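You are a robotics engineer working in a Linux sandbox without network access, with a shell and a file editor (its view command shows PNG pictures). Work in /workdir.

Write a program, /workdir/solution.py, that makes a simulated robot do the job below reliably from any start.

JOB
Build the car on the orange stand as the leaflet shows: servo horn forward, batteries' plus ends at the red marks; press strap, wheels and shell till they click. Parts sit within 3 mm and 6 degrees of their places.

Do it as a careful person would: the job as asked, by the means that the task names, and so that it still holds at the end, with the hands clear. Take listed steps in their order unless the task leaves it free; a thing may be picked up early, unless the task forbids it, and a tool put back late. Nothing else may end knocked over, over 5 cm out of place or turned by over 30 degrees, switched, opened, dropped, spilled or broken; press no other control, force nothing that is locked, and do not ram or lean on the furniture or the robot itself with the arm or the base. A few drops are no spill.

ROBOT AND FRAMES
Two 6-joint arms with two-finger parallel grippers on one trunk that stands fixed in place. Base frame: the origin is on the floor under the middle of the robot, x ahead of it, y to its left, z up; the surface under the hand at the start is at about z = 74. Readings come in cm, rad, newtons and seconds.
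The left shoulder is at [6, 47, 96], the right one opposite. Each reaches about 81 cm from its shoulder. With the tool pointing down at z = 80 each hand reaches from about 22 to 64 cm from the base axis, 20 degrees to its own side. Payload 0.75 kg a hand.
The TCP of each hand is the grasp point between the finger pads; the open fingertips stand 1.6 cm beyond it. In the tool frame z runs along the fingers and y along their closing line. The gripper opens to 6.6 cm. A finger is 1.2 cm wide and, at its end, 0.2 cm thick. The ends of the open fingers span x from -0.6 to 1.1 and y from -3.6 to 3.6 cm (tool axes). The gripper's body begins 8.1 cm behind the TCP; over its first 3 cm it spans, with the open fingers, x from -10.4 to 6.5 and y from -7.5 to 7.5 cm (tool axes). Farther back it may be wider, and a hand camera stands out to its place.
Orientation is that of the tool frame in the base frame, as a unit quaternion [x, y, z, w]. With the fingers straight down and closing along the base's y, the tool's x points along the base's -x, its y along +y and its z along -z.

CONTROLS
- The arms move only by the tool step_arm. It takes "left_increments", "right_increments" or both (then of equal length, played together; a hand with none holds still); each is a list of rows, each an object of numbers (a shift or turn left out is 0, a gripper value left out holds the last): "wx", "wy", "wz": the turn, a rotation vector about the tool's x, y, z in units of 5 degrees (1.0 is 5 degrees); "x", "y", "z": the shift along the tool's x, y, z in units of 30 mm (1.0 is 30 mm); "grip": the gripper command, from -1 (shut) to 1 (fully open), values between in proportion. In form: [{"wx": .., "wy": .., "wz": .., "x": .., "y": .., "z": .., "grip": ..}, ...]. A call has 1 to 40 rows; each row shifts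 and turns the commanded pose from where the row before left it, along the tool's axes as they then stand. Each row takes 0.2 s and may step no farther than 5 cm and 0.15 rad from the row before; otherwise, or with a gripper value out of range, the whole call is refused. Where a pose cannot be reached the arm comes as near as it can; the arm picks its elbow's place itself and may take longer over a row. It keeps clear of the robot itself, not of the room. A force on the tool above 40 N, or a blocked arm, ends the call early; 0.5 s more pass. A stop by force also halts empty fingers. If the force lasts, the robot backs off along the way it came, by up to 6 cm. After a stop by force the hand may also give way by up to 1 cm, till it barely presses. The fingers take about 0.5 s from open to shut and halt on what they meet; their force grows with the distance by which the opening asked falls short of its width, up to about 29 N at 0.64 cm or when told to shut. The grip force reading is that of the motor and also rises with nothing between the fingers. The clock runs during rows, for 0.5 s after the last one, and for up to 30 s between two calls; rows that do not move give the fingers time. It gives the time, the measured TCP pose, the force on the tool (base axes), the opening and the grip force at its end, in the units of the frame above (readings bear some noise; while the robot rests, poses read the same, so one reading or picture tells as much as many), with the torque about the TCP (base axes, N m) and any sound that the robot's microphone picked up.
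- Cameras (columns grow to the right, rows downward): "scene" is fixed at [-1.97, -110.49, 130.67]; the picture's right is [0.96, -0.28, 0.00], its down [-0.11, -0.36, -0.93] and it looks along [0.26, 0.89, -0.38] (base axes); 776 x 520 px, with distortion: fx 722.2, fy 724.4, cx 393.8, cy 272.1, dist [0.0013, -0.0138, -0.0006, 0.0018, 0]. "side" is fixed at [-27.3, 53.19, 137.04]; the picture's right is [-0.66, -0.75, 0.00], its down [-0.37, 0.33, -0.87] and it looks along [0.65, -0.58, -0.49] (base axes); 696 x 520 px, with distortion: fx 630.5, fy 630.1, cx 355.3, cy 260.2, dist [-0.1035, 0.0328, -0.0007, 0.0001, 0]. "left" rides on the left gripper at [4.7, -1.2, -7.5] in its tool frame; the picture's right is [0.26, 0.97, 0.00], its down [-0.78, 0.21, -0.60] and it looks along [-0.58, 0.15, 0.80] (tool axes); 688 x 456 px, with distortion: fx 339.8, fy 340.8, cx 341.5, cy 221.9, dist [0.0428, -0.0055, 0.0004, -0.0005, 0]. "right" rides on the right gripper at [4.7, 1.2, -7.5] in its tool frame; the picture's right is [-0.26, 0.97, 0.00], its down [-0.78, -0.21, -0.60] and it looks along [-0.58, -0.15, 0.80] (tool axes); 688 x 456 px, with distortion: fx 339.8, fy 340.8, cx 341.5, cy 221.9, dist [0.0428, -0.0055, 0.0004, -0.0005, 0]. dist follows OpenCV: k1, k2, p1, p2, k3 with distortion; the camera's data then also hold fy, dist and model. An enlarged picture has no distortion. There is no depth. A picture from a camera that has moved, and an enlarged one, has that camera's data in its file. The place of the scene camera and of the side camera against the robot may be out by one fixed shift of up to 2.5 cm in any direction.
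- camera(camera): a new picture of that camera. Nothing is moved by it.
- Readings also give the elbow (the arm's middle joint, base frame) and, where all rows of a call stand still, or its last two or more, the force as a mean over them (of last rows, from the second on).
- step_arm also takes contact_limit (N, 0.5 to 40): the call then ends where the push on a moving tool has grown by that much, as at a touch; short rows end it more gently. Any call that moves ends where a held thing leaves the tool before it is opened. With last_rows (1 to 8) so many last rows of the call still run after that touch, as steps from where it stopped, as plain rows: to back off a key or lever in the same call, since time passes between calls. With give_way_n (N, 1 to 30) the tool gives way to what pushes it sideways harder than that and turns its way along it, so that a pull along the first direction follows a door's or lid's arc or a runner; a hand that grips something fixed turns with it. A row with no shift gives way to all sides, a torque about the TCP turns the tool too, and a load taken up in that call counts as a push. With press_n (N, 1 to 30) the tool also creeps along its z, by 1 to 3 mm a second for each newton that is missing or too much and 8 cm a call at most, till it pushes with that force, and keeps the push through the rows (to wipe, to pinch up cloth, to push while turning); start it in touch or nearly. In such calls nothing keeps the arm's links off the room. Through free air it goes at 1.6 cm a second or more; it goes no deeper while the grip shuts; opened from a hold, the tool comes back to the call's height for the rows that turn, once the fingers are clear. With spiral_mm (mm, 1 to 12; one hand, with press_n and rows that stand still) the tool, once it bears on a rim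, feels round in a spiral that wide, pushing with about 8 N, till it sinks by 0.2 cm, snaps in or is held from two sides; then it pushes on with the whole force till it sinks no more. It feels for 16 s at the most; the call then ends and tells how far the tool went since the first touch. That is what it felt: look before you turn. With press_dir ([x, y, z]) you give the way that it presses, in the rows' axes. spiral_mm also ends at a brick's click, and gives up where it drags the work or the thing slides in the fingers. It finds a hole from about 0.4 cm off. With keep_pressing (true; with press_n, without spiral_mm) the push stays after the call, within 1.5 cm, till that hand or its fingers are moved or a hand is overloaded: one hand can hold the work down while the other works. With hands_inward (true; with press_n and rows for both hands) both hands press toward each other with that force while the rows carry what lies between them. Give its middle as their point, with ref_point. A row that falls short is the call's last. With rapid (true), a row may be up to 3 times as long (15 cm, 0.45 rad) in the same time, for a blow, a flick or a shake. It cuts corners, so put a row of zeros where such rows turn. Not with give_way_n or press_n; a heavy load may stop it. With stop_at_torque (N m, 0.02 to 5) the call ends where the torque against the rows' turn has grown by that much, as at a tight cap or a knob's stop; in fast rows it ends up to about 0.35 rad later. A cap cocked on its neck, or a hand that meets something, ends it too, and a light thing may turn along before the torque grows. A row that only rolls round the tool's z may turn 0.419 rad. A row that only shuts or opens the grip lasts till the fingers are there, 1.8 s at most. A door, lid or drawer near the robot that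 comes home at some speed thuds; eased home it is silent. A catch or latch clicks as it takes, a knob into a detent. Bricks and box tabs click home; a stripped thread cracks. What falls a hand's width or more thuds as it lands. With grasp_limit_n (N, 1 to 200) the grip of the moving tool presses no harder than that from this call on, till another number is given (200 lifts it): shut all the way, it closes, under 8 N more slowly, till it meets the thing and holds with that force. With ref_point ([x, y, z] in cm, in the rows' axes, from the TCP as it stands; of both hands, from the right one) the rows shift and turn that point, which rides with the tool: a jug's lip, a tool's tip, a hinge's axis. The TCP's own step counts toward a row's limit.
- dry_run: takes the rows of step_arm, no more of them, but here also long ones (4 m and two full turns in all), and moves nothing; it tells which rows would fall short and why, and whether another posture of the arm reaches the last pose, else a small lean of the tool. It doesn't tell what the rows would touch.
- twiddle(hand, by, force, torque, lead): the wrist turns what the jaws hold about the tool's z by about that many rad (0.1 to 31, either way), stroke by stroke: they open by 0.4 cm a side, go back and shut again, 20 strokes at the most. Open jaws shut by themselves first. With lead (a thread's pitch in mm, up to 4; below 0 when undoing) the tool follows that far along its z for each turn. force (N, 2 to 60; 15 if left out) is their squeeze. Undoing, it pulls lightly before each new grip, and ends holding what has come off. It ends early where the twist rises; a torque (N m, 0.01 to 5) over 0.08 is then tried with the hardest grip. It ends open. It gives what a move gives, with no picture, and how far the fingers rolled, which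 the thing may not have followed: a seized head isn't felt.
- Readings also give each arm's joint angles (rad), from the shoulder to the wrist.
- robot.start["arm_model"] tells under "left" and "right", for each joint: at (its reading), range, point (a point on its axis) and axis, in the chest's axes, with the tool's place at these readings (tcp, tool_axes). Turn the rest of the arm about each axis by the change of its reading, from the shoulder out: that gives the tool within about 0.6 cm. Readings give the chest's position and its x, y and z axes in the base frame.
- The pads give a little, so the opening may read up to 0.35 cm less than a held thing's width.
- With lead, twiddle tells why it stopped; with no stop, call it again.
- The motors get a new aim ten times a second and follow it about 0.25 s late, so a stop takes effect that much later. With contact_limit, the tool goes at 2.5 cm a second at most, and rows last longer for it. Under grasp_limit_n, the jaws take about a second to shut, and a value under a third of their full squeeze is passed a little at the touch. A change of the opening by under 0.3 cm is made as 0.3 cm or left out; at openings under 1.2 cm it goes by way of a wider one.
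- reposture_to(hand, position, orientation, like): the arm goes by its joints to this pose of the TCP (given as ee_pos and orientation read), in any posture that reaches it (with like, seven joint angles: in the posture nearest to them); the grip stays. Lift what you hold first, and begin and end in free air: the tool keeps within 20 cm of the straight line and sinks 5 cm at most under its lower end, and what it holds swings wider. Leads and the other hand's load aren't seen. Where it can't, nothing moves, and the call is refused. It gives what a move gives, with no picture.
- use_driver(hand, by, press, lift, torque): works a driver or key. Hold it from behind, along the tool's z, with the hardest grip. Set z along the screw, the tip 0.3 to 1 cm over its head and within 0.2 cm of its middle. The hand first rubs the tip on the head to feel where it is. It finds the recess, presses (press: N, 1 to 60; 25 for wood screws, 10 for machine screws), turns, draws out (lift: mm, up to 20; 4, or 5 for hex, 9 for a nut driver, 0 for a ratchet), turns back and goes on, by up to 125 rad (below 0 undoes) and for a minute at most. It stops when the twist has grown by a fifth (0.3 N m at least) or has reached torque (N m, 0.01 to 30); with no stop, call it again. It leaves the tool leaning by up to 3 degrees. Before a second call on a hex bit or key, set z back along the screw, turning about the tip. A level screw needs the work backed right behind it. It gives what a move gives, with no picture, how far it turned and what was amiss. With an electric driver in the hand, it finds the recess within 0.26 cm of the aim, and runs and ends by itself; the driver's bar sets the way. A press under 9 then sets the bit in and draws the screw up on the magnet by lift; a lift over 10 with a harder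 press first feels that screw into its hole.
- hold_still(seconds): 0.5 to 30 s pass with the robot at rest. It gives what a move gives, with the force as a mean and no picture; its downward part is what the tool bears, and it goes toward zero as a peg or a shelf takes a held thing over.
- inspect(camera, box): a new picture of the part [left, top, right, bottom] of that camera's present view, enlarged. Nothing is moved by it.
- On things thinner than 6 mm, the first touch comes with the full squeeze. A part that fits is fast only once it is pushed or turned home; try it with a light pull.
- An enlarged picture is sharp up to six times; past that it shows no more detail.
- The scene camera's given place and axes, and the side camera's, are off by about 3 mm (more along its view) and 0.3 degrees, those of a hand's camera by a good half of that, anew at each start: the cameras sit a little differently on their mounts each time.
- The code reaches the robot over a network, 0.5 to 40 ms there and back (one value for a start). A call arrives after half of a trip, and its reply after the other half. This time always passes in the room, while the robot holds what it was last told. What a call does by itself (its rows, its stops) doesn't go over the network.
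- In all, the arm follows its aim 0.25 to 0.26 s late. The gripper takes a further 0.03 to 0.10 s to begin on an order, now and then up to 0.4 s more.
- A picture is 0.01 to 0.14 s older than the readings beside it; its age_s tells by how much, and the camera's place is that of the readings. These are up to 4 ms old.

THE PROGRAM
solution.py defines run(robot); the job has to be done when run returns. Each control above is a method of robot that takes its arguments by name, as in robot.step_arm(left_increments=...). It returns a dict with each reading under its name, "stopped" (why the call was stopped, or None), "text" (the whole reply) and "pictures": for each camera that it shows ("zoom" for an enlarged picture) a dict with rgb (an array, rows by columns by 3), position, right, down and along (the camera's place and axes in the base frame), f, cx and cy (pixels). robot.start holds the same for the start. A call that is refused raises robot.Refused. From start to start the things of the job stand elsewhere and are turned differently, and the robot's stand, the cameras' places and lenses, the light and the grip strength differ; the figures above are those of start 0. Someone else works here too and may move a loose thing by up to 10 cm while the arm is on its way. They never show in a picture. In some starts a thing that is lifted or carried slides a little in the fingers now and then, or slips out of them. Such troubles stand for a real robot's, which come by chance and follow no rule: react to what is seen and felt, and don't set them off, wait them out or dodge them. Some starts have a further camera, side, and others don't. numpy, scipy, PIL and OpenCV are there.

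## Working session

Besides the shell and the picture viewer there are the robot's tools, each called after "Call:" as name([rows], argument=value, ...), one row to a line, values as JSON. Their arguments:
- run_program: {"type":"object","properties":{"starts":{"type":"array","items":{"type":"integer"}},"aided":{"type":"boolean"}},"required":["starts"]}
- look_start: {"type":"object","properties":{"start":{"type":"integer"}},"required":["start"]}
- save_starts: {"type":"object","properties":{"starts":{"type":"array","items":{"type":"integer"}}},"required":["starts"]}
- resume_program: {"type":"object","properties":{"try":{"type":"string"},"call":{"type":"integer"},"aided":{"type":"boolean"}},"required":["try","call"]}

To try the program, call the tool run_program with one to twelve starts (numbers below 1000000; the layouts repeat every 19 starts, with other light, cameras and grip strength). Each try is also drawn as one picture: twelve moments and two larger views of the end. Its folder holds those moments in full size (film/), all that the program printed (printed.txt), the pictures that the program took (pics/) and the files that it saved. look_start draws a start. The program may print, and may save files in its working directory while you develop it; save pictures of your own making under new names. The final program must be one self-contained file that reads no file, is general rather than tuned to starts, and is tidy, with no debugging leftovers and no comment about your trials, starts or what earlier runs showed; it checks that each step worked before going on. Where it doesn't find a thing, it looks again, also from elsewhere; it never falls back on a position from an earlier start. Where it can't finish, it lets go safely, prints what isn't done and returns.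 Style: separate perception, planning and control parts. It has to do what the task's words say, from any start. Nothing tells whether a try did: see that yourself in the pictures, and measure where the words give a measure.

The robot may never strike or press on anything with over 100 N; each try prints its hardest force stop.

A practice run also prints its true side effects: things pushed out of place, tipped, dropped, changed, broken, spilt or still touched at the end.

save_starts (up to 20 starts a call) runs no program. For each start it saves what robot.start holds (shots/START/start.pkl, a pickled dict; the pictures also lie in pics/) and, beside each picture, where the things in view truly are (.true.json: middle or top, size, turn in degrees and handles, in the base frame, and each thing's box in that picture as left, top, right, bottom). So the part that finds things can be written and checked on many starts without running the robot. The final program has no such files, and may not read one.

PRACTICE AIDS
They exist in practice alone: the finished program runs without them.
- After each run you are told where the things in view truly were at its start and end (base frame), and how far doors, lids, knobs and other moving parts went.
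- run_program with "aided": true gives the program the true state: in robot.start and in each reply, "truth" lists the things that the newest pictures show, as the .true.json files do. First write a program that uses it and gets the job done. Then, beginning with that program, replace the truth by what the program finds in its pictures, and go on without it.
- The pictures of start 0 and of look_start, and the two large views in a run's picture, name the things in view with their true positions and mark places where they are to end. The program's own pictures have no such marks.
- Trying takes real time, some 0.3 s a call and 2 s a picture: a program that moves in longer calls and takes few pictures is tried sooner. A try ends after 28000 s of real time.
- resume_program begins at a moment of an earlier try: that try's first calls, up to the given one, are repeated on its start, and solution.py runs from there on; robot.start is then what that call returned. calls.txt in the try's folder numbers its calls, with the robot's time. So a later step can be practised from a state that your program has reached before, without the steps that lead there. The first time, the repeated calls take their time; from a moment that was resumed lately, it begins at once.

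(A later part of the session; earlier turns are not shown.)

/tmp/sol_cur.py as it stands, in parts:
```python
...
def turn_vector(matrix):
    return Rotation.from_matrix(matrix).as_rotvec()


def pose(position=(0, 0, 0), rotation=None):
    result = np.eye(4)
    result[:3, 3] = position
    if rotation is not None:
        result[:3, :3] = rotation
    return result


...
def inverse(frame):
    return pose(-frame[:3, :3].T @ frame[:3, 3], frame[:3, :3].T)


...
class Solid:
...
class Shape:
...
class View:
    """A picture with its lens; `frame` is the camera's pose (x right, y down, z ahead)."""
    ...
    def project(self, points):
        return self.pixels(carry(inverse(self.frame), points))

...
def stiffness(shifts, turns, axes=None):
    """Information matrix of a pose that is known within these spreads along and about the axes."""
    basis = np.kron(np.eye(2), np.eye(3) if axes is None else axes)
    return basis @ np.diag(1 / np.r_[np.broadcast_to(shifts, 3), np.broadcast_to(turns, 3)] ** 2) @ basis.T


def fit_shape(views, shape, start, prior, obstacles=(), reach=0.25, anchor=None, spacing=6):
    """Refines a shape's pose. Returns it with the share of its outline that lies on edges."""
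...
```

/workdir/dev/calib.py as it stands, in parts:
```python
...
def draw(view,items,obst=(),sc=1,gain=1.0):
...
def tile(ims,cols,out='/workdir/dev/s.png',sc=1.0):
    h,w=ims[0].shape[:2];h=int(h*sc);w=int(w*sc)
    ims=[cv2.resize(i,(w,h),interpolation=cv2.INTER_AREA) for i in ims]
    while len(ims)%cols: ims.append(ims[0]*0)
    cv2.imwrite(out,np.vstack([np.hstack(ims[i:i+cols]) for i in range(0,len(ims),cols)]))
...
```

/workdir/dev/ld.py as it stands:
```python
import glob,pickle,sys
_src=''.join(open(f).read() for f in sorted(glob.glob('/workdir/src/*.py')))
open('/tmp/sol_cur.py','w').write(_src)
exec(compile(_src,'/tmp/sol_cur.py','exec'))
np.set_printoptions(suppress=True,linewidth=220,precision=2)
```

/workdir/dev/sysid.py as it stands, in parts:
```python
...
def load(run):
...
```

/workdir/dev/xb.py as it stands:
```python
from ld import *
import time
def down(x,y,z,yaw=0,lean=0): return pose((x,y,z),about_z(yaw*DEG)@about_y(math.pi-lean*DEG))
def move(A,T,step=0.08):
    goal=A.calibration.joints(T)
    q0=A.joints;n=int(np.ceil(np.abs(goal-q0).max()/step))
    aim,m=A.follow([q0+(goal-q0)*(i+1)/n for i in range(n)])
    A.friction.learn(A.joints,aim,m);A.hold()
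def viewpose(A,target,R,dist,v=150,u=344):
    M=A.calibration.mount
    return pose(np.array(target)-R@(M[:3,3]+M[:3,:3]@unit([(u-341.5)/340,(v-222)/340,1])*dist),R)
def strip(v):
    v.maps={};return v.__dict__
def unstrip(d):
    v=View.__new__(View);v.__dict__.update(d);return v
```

View /workdir/dev/s.png

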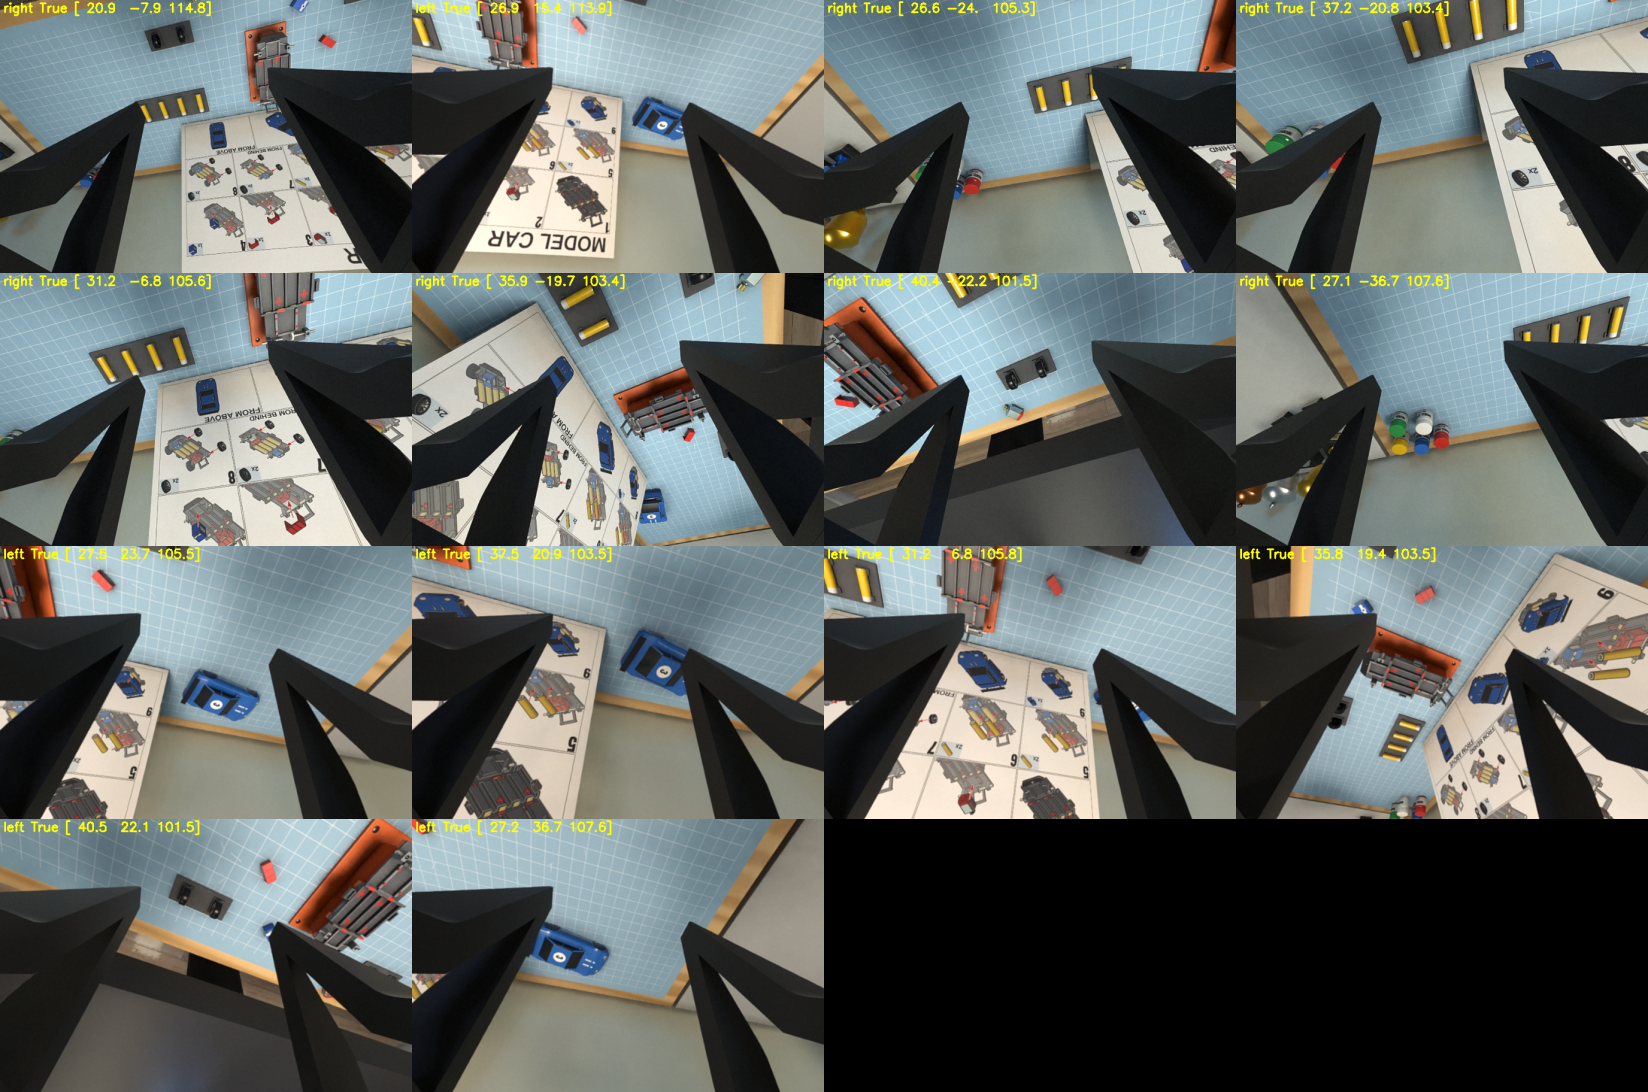

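```bash
cd /workdir/dev; cat > o2.py <<'E'
from calib import *
from xb import unstrip
O=pickle.load(open(f'../runs/014_start7/over.pkl','rb'))[0]
a=unstrip(O[6][2][0]);b=unstrip(O[12][2][0])
st=pickle.load(open('../shots/7/start.pkl','rb'))
sc=View(st['pictures']['scene'])
ims=[]
for v in (a,b,sc):
    im=(255*(v.rgb/255.)**0.6).astype(np.uint8)[:,:,::-1].copy()
    for (x,z,c) in [(20,83,(0,0,255)),(22,83,(0,255,0)),(20,74,(255,0,0)),(22,74,(255,255,0)),(18,74,(255,0,255))]:
        for y in np.arange(-60,60,2.):
            p=v.project(np.array([x,y,z]));cv2.circle(im,tuple(p.astype(int).tolist()),1,c,-1)
    ims.append(im)
tile(ims,2,sc=1.2)
E
python o2.py
```

```text
(no output)
```

View /workdir/dev/s.png

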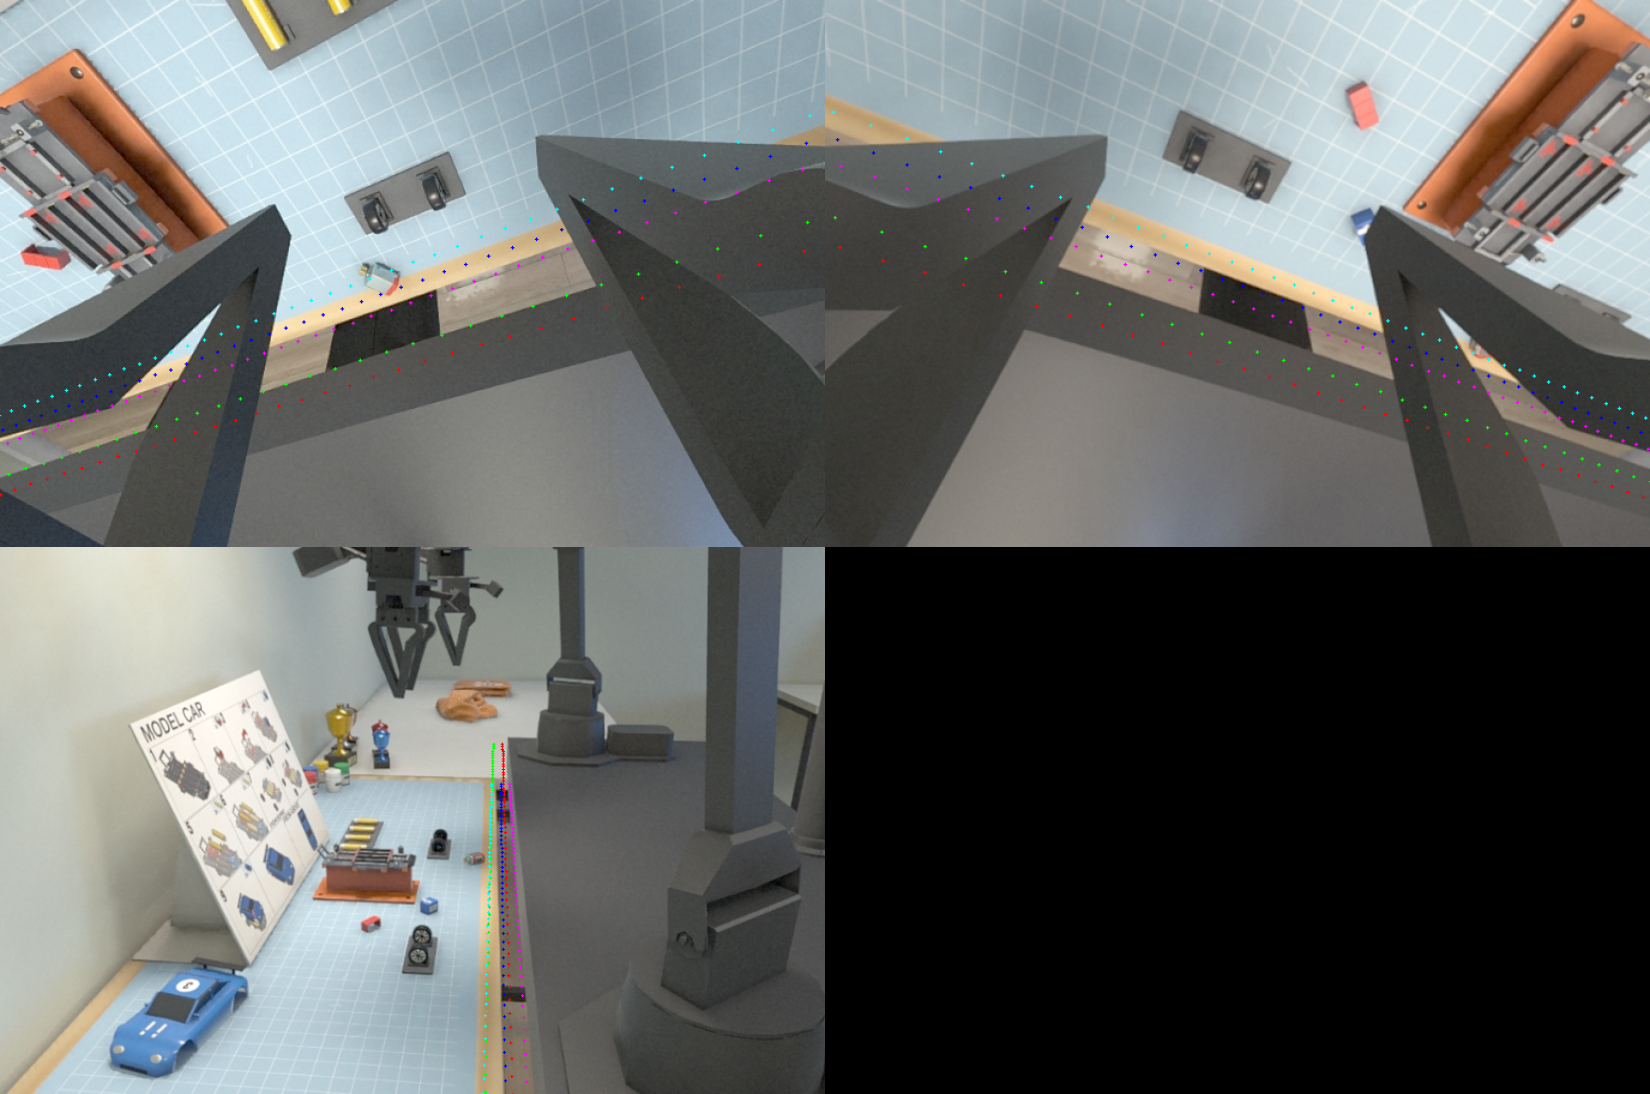

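```bash
cd /workdir; cat > src/16_models.py <<'E'
def both_sides(make):
    return [solid for side in (-1, 1) for solid in make(side)]


def sided(side, *values):
    return [side * value for value in values]


# The chassis' origin is the middle of its plate's top; the car's front points to -x.
CHASSIS_HEIGHT = 5.25
BAY_PITCH = 1.374
AXLES_X, AXLE_Z = (-4.604, 4.823), 0.789
RED_TABS = [(-1.5, -3.51, -3.245), (0.5, -3.51, -3.245), (-0.5, 1.32, 1.57), (1.5, 1.32, 1.57)]

STAND = Shape([
    box((-7.15, 7.25), (-3.58, 3.58), (-CHASSIS_HEIGHT, -4.72), "orange"),
    box((-6.36, 5.79), (-1.3, 1.3), (-4.72, -0.3), "orange", outlined=False),
    box((-5.96, 5.96), (-2.38, 2.38), (-0.3, 0)),
    box((-3.168, 1.56), (-2.89, 2.89), (-0.3, 0)),
    box((-6.95, -5.96), (-2.1, 2.1), (-0.3, 0.3), "black", outlined=False),
    box((5.7, 6.65), (-1.6, 0.7), (0, 2.16), outlined=False),
    box((4.6, 5.3), (0.5, 0.8), (0, 1.4), outlined=False),
    box((-3.497, -3.255), (-2.435, 2.435), (0, 0.744)),
    box((1.33, 1.56), (-2.907, 2.907), (0, 0.744)),
    box((-5.939, -5.721), (-1.088, 1.088), (0, 0.487)),
    box((-3.609, -3.497), (-1.088, 1.088), (0, 0.487)),
    box((1.56, 1.775), (-1, 1), (0, 0.297)),
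    box((4.312, 4.589), (-1, 1), (0, 0.297)),
    *[box((-3.168, 1.31), k * BAY_PITCH + np.array([-0.13, 0.13]), (0, 0.476)) for k in range(-2, 3)],
    *[box((low, high), k * BAY_PITCH + np.array([-0.39, 0.39]), (0.734, 0.785), "red") for k, low, high in RED_TABS],
    *both_sides(lambda s: [
        box((-5.721, -3.609), sided(s, 0.83, 1.088), (0, 0.487)),
        box((1.775, 4.312), sided(s, 1.0, 1.305), (0, 0.412)),
        *[box((x - 0.088, x + 0.088), sided(s, 1.076, 1.297), (0.412, 0.587), "red") for x in (2.347, 3.865)],
        *[box((x - 0.386, x + 0.386), sided(s, 1.959, 2.473), (0, 1.15)) for x in AXLES_X],
        *[rod(1, (x, AXLE_Z), 0.143, sided(s, 2.473, 3.14), sides=12) for x in AXLES_X],
        box((-0.49, 0.69), sided(s, 2.89, 3.53), (-0.3, 0.225)),
        box((-0.39, 0.59), sided(s, 3.07, 3.23), (0.225, 0.55))])])

MOTOR = Shape([
    rod(0, (0, 0), (1, 1, 0.85), (-0.73, 1.07, 1.22), "grey", flats=0.77),
    rod(0, (0, 0), 1, (-1.22, -0.73), "red", flats=0.77),
    rod(0, (0, 0), 0.465, (-1.38, -1.22), "red", sides=16),
    rod(0, (0, 0), 0.28, (1.22, 1.33), sides=12),
    rod(0, (0, 0), 0.41, (1.54, 2.03), "brass", sides=16)])

SERVO = Shape([
    box((-0.99, 0.99), (-0.79, 0.79), (-0.85, 0.85), "blue"),
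    rod(2, (-0.435, 0), 0.3, (0.85, 0.93), "white", sides=16),
    box((-0.635, -0.235), (-0.75, 0.75), (0.93, 1.01), "white"),
    rod(2, (-0.435, 0), 0.11, (1.01, 1.07), "black", sides=12)])

STRAP = Shape([
    box((-0.595, 0.595), (-1.215, 1.215), (0.505, 0.635), "red"),
    *both_sides(lambda s: [box((-0.595, 0.595), sided(s, 1.06, 1.215), (-0.635, 0.505), "red")])])

BATTERY = Shape([
    rod(0, (0, 0), 0.52, (-2.18, 1.32), "yellow"),
    rod(0, (0, 0), 0.52, (1.32, 2.02), "white"),
    rod(0, (0, 0), 0.19, (2.02, 2.18), "grey", sides=12)])

# A wheel's spokes face its +y.
WHEEL = Shape([
    rod(1, (0, 0), (1.15, 1.235, 1.235, 1.15), (-0.49, -0.4, 0.4, 0.49), "black"),
    rod(1, (0, 0), 0.83, (0.3, 0.51), "spokes")])

CABIN = [(-2.355, 2.535), (-0.407, 3.75), (3.263, 3.75), (5.19, 2.535)]
BODY = [(-7.4, 2.4, 1.3), (-6.6, 3.4, 1.9), (-4.5, 3.7, 2.4), (5.0, 3.7, 2.45), (7.0, 3.5, 2.4), (7.4, 2.9, 2.2)]
SHELL = Shape([
    Solid([(x, s * y, z) for s in (-1, 1) for x, half, top in BODY for y, z in ((half, 0), (half, top - 0.5), (half - 0.8, top))],
          "blue", outlined=False),
    Solid([(x, s * 2.315, z) for s in (-1, 1) for x, z in CABIN], "black"),
    box((-0.172, 3.358), (-2.213, 2.213), (3.75, 3.844), "blue"),
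    rod(2, (1.527, 0), 1.113, (3.844, 3.854), "white"),
    box((6.53, 7.51), (-3.18, 3.18), (3.095, 3.2), "black"),
    *both_sides(lambda s: [box((-4.45, -3.15), sided(s, 0.48, 0.82), (2.5, 2.51), "white"),
                           box((-1.7, -1.1), sided(s, 2.3, 3.1), (2.5, 2.9), "blue", outlined=False)])])

WHEEL_RACK = Shape([box((-1.77, 1.77), (-4.13, 4.13), (0, 0.41), "rack"),
                    *both_sides(lambda s: [box((-1.25, 1.25), sided(s, 1.45, 3.15), (0.41, 0.7), "rack", outlined=False)])])
BATTERY_RACK = Shape([box((-3, 3), (-8, 8), (0, 0.4), "rack")])

# The leaflet's origin is the middle of its foot.
LEAFLET = Shape([Solid([(x, y, z) for y in (-21, 21) for x, z in ((0, 0), (11.6, 28.7), (14.5, 0))], "paper")])
PLINTH = Shape([box((-30, 18.5), (-80, 80), (60, 84.5))])


def finger_solids(opening):
    """The tool's frame lies midway between the fingertips, with z pointing out of the hand."""
    half = opening / 2 - 0.01
    return both_sides(lambda s: [
        Solid([(x, s * (half + y), 0) for x in (-0.495, 0.495) for y in (0, 0.15)]
              + [(x, s * (half + y), -4) for x in (-1.93, 1.27) for y in (0.39, 1.95)], "black"),
        box((-2.9, 2.7), sided(s, half + 0.39, half + 2.5), (-9.7, -4), outlined=False)])


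FINGERTIPS = pose((0.135, 0, 1.6))


E
cat > dev/o3.py <<'E'
from calib import *
from xb import unstrip
import time
ims=[]
for st in (1,2,7,9,14,25):
    O,rv,lv,rm,lm=pickle.load(open(f'../runs/014_start{st}/over.pkl','rb'))
    F=Shape(finger_solids(6.59)[::2],0.0)
    for side,M in (('right',rm),('left',lm)):
        M=inverse(FINGERTIPS)@M;out=[]
        for s,j,vv in O:
            if s!=side: continue
            vv=[unstrip(v) for v in vv]
            for v in vv:v.frame=M
            for V in ([vv[:1],vv[1:]] if len(vv)>1 else [vv]):
                t=time.time()
                fr,sc=fit_shape(V,F,np.eye(4),stiffness(0.25,0.4*DEG),reach=0.4)
                out.append(np.r_[fr[:3,3],turn_vector(fr[:3,:3])/DEG,sc,len(V)])
                if st==1 and len(vv)>1: ims+=[draw(v,[(F,fr)],gain=1.6) for v in V]
        out=np.array(out);w=out[:,-1]==1
        print(st,side,'wide',np.median(out[w,:7],0),out[w,:6].std(0),'zoom',out[~w][0,:7],round(time.time()-t,2))
tile(ims,3,sc=0.8)
E
cd dev; python o3.py; ls -la --time-style=full-iso ../runs/014_start*/over.pkl
```

```text
1 right wide [ 0.16  0.14  0.08  0.06 -0.27 -0.13  0.54] [0.   0.   0.01 0.05 0.04 0.03] zoom [ 0.12  0.14  0.18  0.25 -0.37 -0.04  0.82] 0.01
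1 left wide [ 0.26  0.07 -0.1  -0.07 -0.16  0.05  0.54] [0.   0.   0.01 0.02 0.02 0.01] zoom [ 0.24  0.09 -0.04 -0.38 -0.2  -0.06  0.87] 0.01
2 right wide [ 0.28 -0.21 -0.05 -0.03 -0.15  0.01  0.53] [0.   0.   0.01 0.03 0.02 0.02] zoom [ 0.27 -0.21 -0.    0.13 -0.17  0.07  0.86] 0.01
2 left wide [ 0.2   0.13 -0.17  0.03  0.01 -0.1   0.22] [0.06 0.03 0.04 0.04 0.02 0.05] zoom [ 0.49 -0.07 -0.36 -0.15 -0.06  0.22  0.73] 0.01
7 right wide [ 0.24 -0.05 -0.1   0.03  0.01 -0.01  0.32] [0.03 0.01 0.09 0.05 0.03 0.13] zoom [ 0.22 -0.04 -0.07  0.07  0.03 -0.    0.25] 0.01
7 left wide [ 0.3   0.12  0.03  0.13 -0.01 -0.26  0.48] [0.05 0.03 0.14 0.07 0.03 0.1 ] zoom [ 0.37  0.18 -0.18 -0.28  0.12 -0.19  0.88] 0.01
9 right wide [ 0.24 -0.12 -0.37  0.1  -0.03 -0.05  0.54] [0.   0.   0.01 0.06 0.03 0.02] zoom [ 0.23 -0.11 -0.33  0.32 -0.03  0.04  0.89] 0.01
9 left wide [ 0.26 -0.15 -0.12  0.03 -0.2   0.08  0.54] [0.   0.   0.01 0.03 0.02 0.02] zoom [ 0.24 -0.14 -0.05 -0.11 -0.26  0.04  0.86] 0.01
14 right wide [ 0.23  0.04 -0.15  0.1   0.04 -0.13  0.32] [0.08 0.03 0.03 0.06 0.09 0.06] zoom [ 0.35 -0.01 -0.37 -0.01  0.01 -0.03  0.35] 0.01
14 left wide [ 0.06  0.01 -0.01 -0.    0.02 -0.03  0.2 ] [0.02 0.02 0.05 0.03 0.02 0.02] zoom [ 0.11 -0.    0.19  0.04  0.06 -0.07  0.18] 0.01
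25 right wide [ 0.31 -0.18 -0.09 -0.04 -0.19  0.14  0.58] [0.   0.   0.01 0.03 0.02 0.02] zoom [ 0.29 -0.17 -0.06  0.08 -0.3   0.17  0.82] 0.01
25 left wide [ 0.32 -0.01 -0.21 -0.01 -0.2  -0.02  0.54] [0.   0.   0.01 0.03 0.06 0.03] zoom [ 0.3  -0.   -0.14 -0.2  -0.3  -0.05  0.83] 0.01
-rw-r--r-- 1 agent agent 16920642 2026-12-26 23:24:53.406938203 +0000 ../runs/014_start1/over.pkl
-rw-r--r-- 1 agent agent 16920642 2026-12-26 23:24:54.786938269 +0000 ../runs/014_start14/over.pkl
-rw-r--r-- 1 agent agent 16920642 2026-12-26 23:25:02.702938647 +0000 ../runs/014_start2/over.pkl
-rw-r--r-- 1 agent agent 16920642 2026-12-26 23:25:08.705470549 +0000 ../runs/014_start25/over.pkl
-rw-r--r-- 1 agent agent 16920642 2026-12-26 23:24:53.790938221 +0000 ../runs/014_start7/over.pkl
-rw-r--r-- 1 agent agent 16920642 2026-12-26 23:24:53.402938203 +0000 ../runs/014_start9/over.pkl
```

View /workdir/dev/s.png

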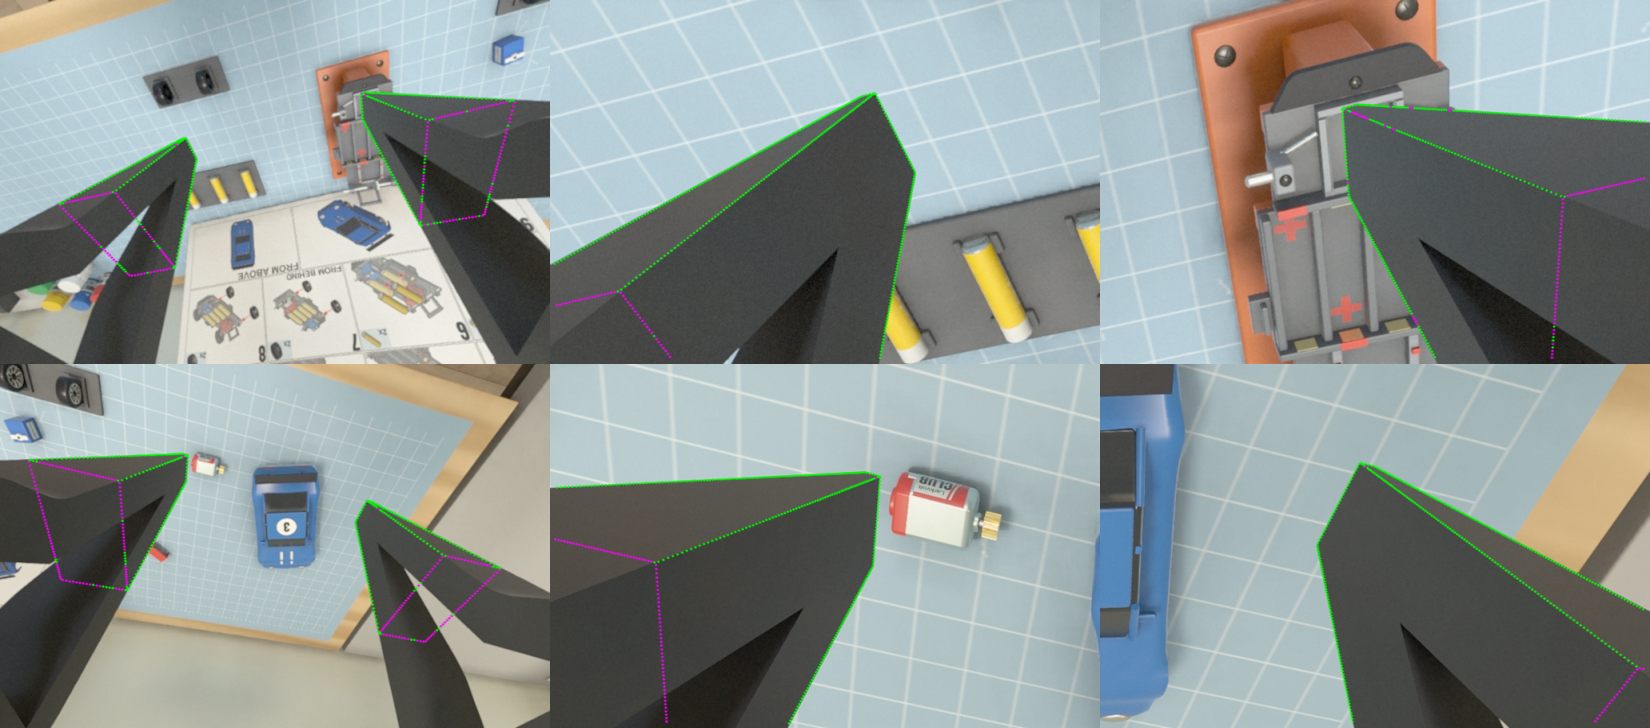

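```bash
cd /workdir; sed -i 's/^FINGERTIPS = .*/FINGERTIPS = pose((0.38, 0, 1.5))/' src/16_models.py
python - <<'E'
import pickle
st=pickle.load(open('/workdir/shots/3/start.pkl','rb'))
print(st.keys());print(st['arm_model']['left']['range']);print(st['text'] if 'text' in st else '')
E
tail -5 runs/014_start1/calls.txt; head -12 runs/014_start1/calls.txt | cut -c1-200; ls -la --time-style=full-iso runs/014_start1/ runs/014_start1/pics | head -30
```

```text
dict_keys(['stopped', 'text', 't', 'left_ee_pos', 'left_orientation', 'left_force', 'left_wrist_torque', 'left_grip_width', 'left_gripper_force', 'left_joint angles', 'left_elbow', 'right_ee_pos', 'right_orientation', 'right_force', 'right_wrist_torque', 'right_grip_width', 'right_gripper_force', 'right_joint angles', 'right_elbow', 'chest position', 'chest axes', 'pictures', 'arm_model'])
[[-3.05433, 3.05433], [-1.81514, 1.22173], [0.0, 0.0], [0.03491, 3.10669], [-3.05433, 3.05433], [-1.8326, 2.19911], [-3.05433, 3.05433]]
t: 0.0
left_ee_pos: [34.12, 9.45, 100.27]
left_orientation: [0.0, 1.0, 0.004, -0.004]
left_force: [-0.5, 0.6, 0.7]
left_wrist_torque: [0.01, 0.0, -0.01]
left_grip_width: 6.6
left_gripper_force: 0.0
left_joint angles: [0.927, 0.4, 0.0, 1.208, 0.002, 1.546, 0.927]
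left_elbow: [16.3, 33.29, 121.32]
right_ee_pos: [26.16, -12.51, 108.62]
right_orientation: [0.0, 1.0, -0.003, -0.002]
right_force: [-0.6, 0.0, -0.4]
right_wrist_torque: [-0.03, 0.01, 0.02]
right_grip_width: 6.6
right_gripper_force: 0.0
right_joint angles: [1.042, 0.15, 0.0, 1.293, 0.0, 1.707, 1.04]
right_elbow: [11.21, -37.98, 124.82]
chest position: [-0.0, -0.0, 96.01]
chest axes: [[1.0, 0.0, 0.0], [0.0, 1.0, 0.0], [0.0, 0.0, 1.0]]
46 63.3 s step_arm
47 63.3 s camera
48 70.5 s step_arm
49 71.2 s step_arm
50 71.2 s camera
1 1.3 s reposture_to
2 2.0 s reposture_to
3 2.7 s step_arm
4 2.8 s camera
5 6.2 s step_arm
6 6.9 s step_arm
7 7.6 s step_arm
8 7.7 s camera
9 12.8 s step_arm
10 13.5 s step_arm
11 16.0 s step_arm
12 16.7 s step_arm
runs/014_start1/:
total 17940
drwxr-xr-x  4 agent agent     4096 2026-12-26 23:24:57.934938419 +0000 .
drwxr-xr-x 21 agent agent     4096 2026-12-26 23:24:33.082937231 +0000 ..
-rw-r--r--  1 agent agent      909 1970-01-01 00:00:00.000000000 +0000 calls.txt
drwxr-xr-x  2 agent agent     4096 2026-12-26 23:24:57.926938419 +0000 film
-rw-r--r--  1 agent agent  1415649 1970-01-01 00:00:00.000000000 +0000 film.png
-rw-r--r--  1 agent agent 16920642 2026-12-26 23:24:53.406938203 +0000 over.pkl
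drwxr-xr-x  2 agent agent     4096 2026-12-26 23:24:53.335549156 +0000 pics
-rw-r--r--  1 agent agent      540 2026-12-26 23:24:53.386938202 +0000 printed.txt
-rw-r--r--  1 agent agent       65 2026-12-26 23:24:24.556312171 +0000 solution.py

runs/014_start1/pics:
total 9496
drwxr-xr-x 2 agent agent   4096 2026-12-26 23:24:53.335549156 +0000 .
drwxr-xr-x 4 agent agent   4096 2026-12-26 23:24:57.934938419 +0000 ..
-rw-r--r-- 1 agent agent    272 1970-01-01 00:00:00.000000000 +0000 000_left.json
-rw-r--r-- 1 agent agent 407315 1970-01-01 00:00:00.000000000 +0000 000_left.png
-rw-r--r-- 1 agent agent    278 1970-01-01 00:00:00.000000000 +0000 000_right.json
-rw-r--r-- 1 agent agent 472571 1970-01-01 00:00:00.000000000 +0000 000_right.png
-rw-r--r-- 1 agent agent    275 1970-01-01 00:00:00.000000000 +0000 000_scene.json
-rw-r--r-- 1 agent agent 603806 1970-01-01 00:00:00.000000000 +0000 000_scene.png
-rw-r--r-- 1 agent agent    273 1970-01-01 00:00:00.000000000 +0000 000_side.json
-rw-r--r-- 1 agent agent 500940 1970-01-01 00:00:00.000000000 +0000 000_side.png
-rw-r--r-- 1 agent agent    277 1970-01-01 00:00:00.000000000 +0000 004_right.json
-rw-r--r-- 1 agent agent 473789 1970-01-01 00:00:00.000000000 +0000 004_right.png
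-rw-r--r-- 1 agent agent    274 1970-01-01 00:00:00.000000000 +0000 009_left.json
-rw-r--r-- 1 agent agent 402759 1970-01-01 00:00:00.000000000 +0000 009_left.png
-rw-r--r-- 1 agent agent    276 1970-01-01 00:00:00.000000000 +0000 015_right.json
-rw-r--r-- 1 agent agent 469786 1970-01-01 00:00:00.000000000 +0000 015_right.png
```

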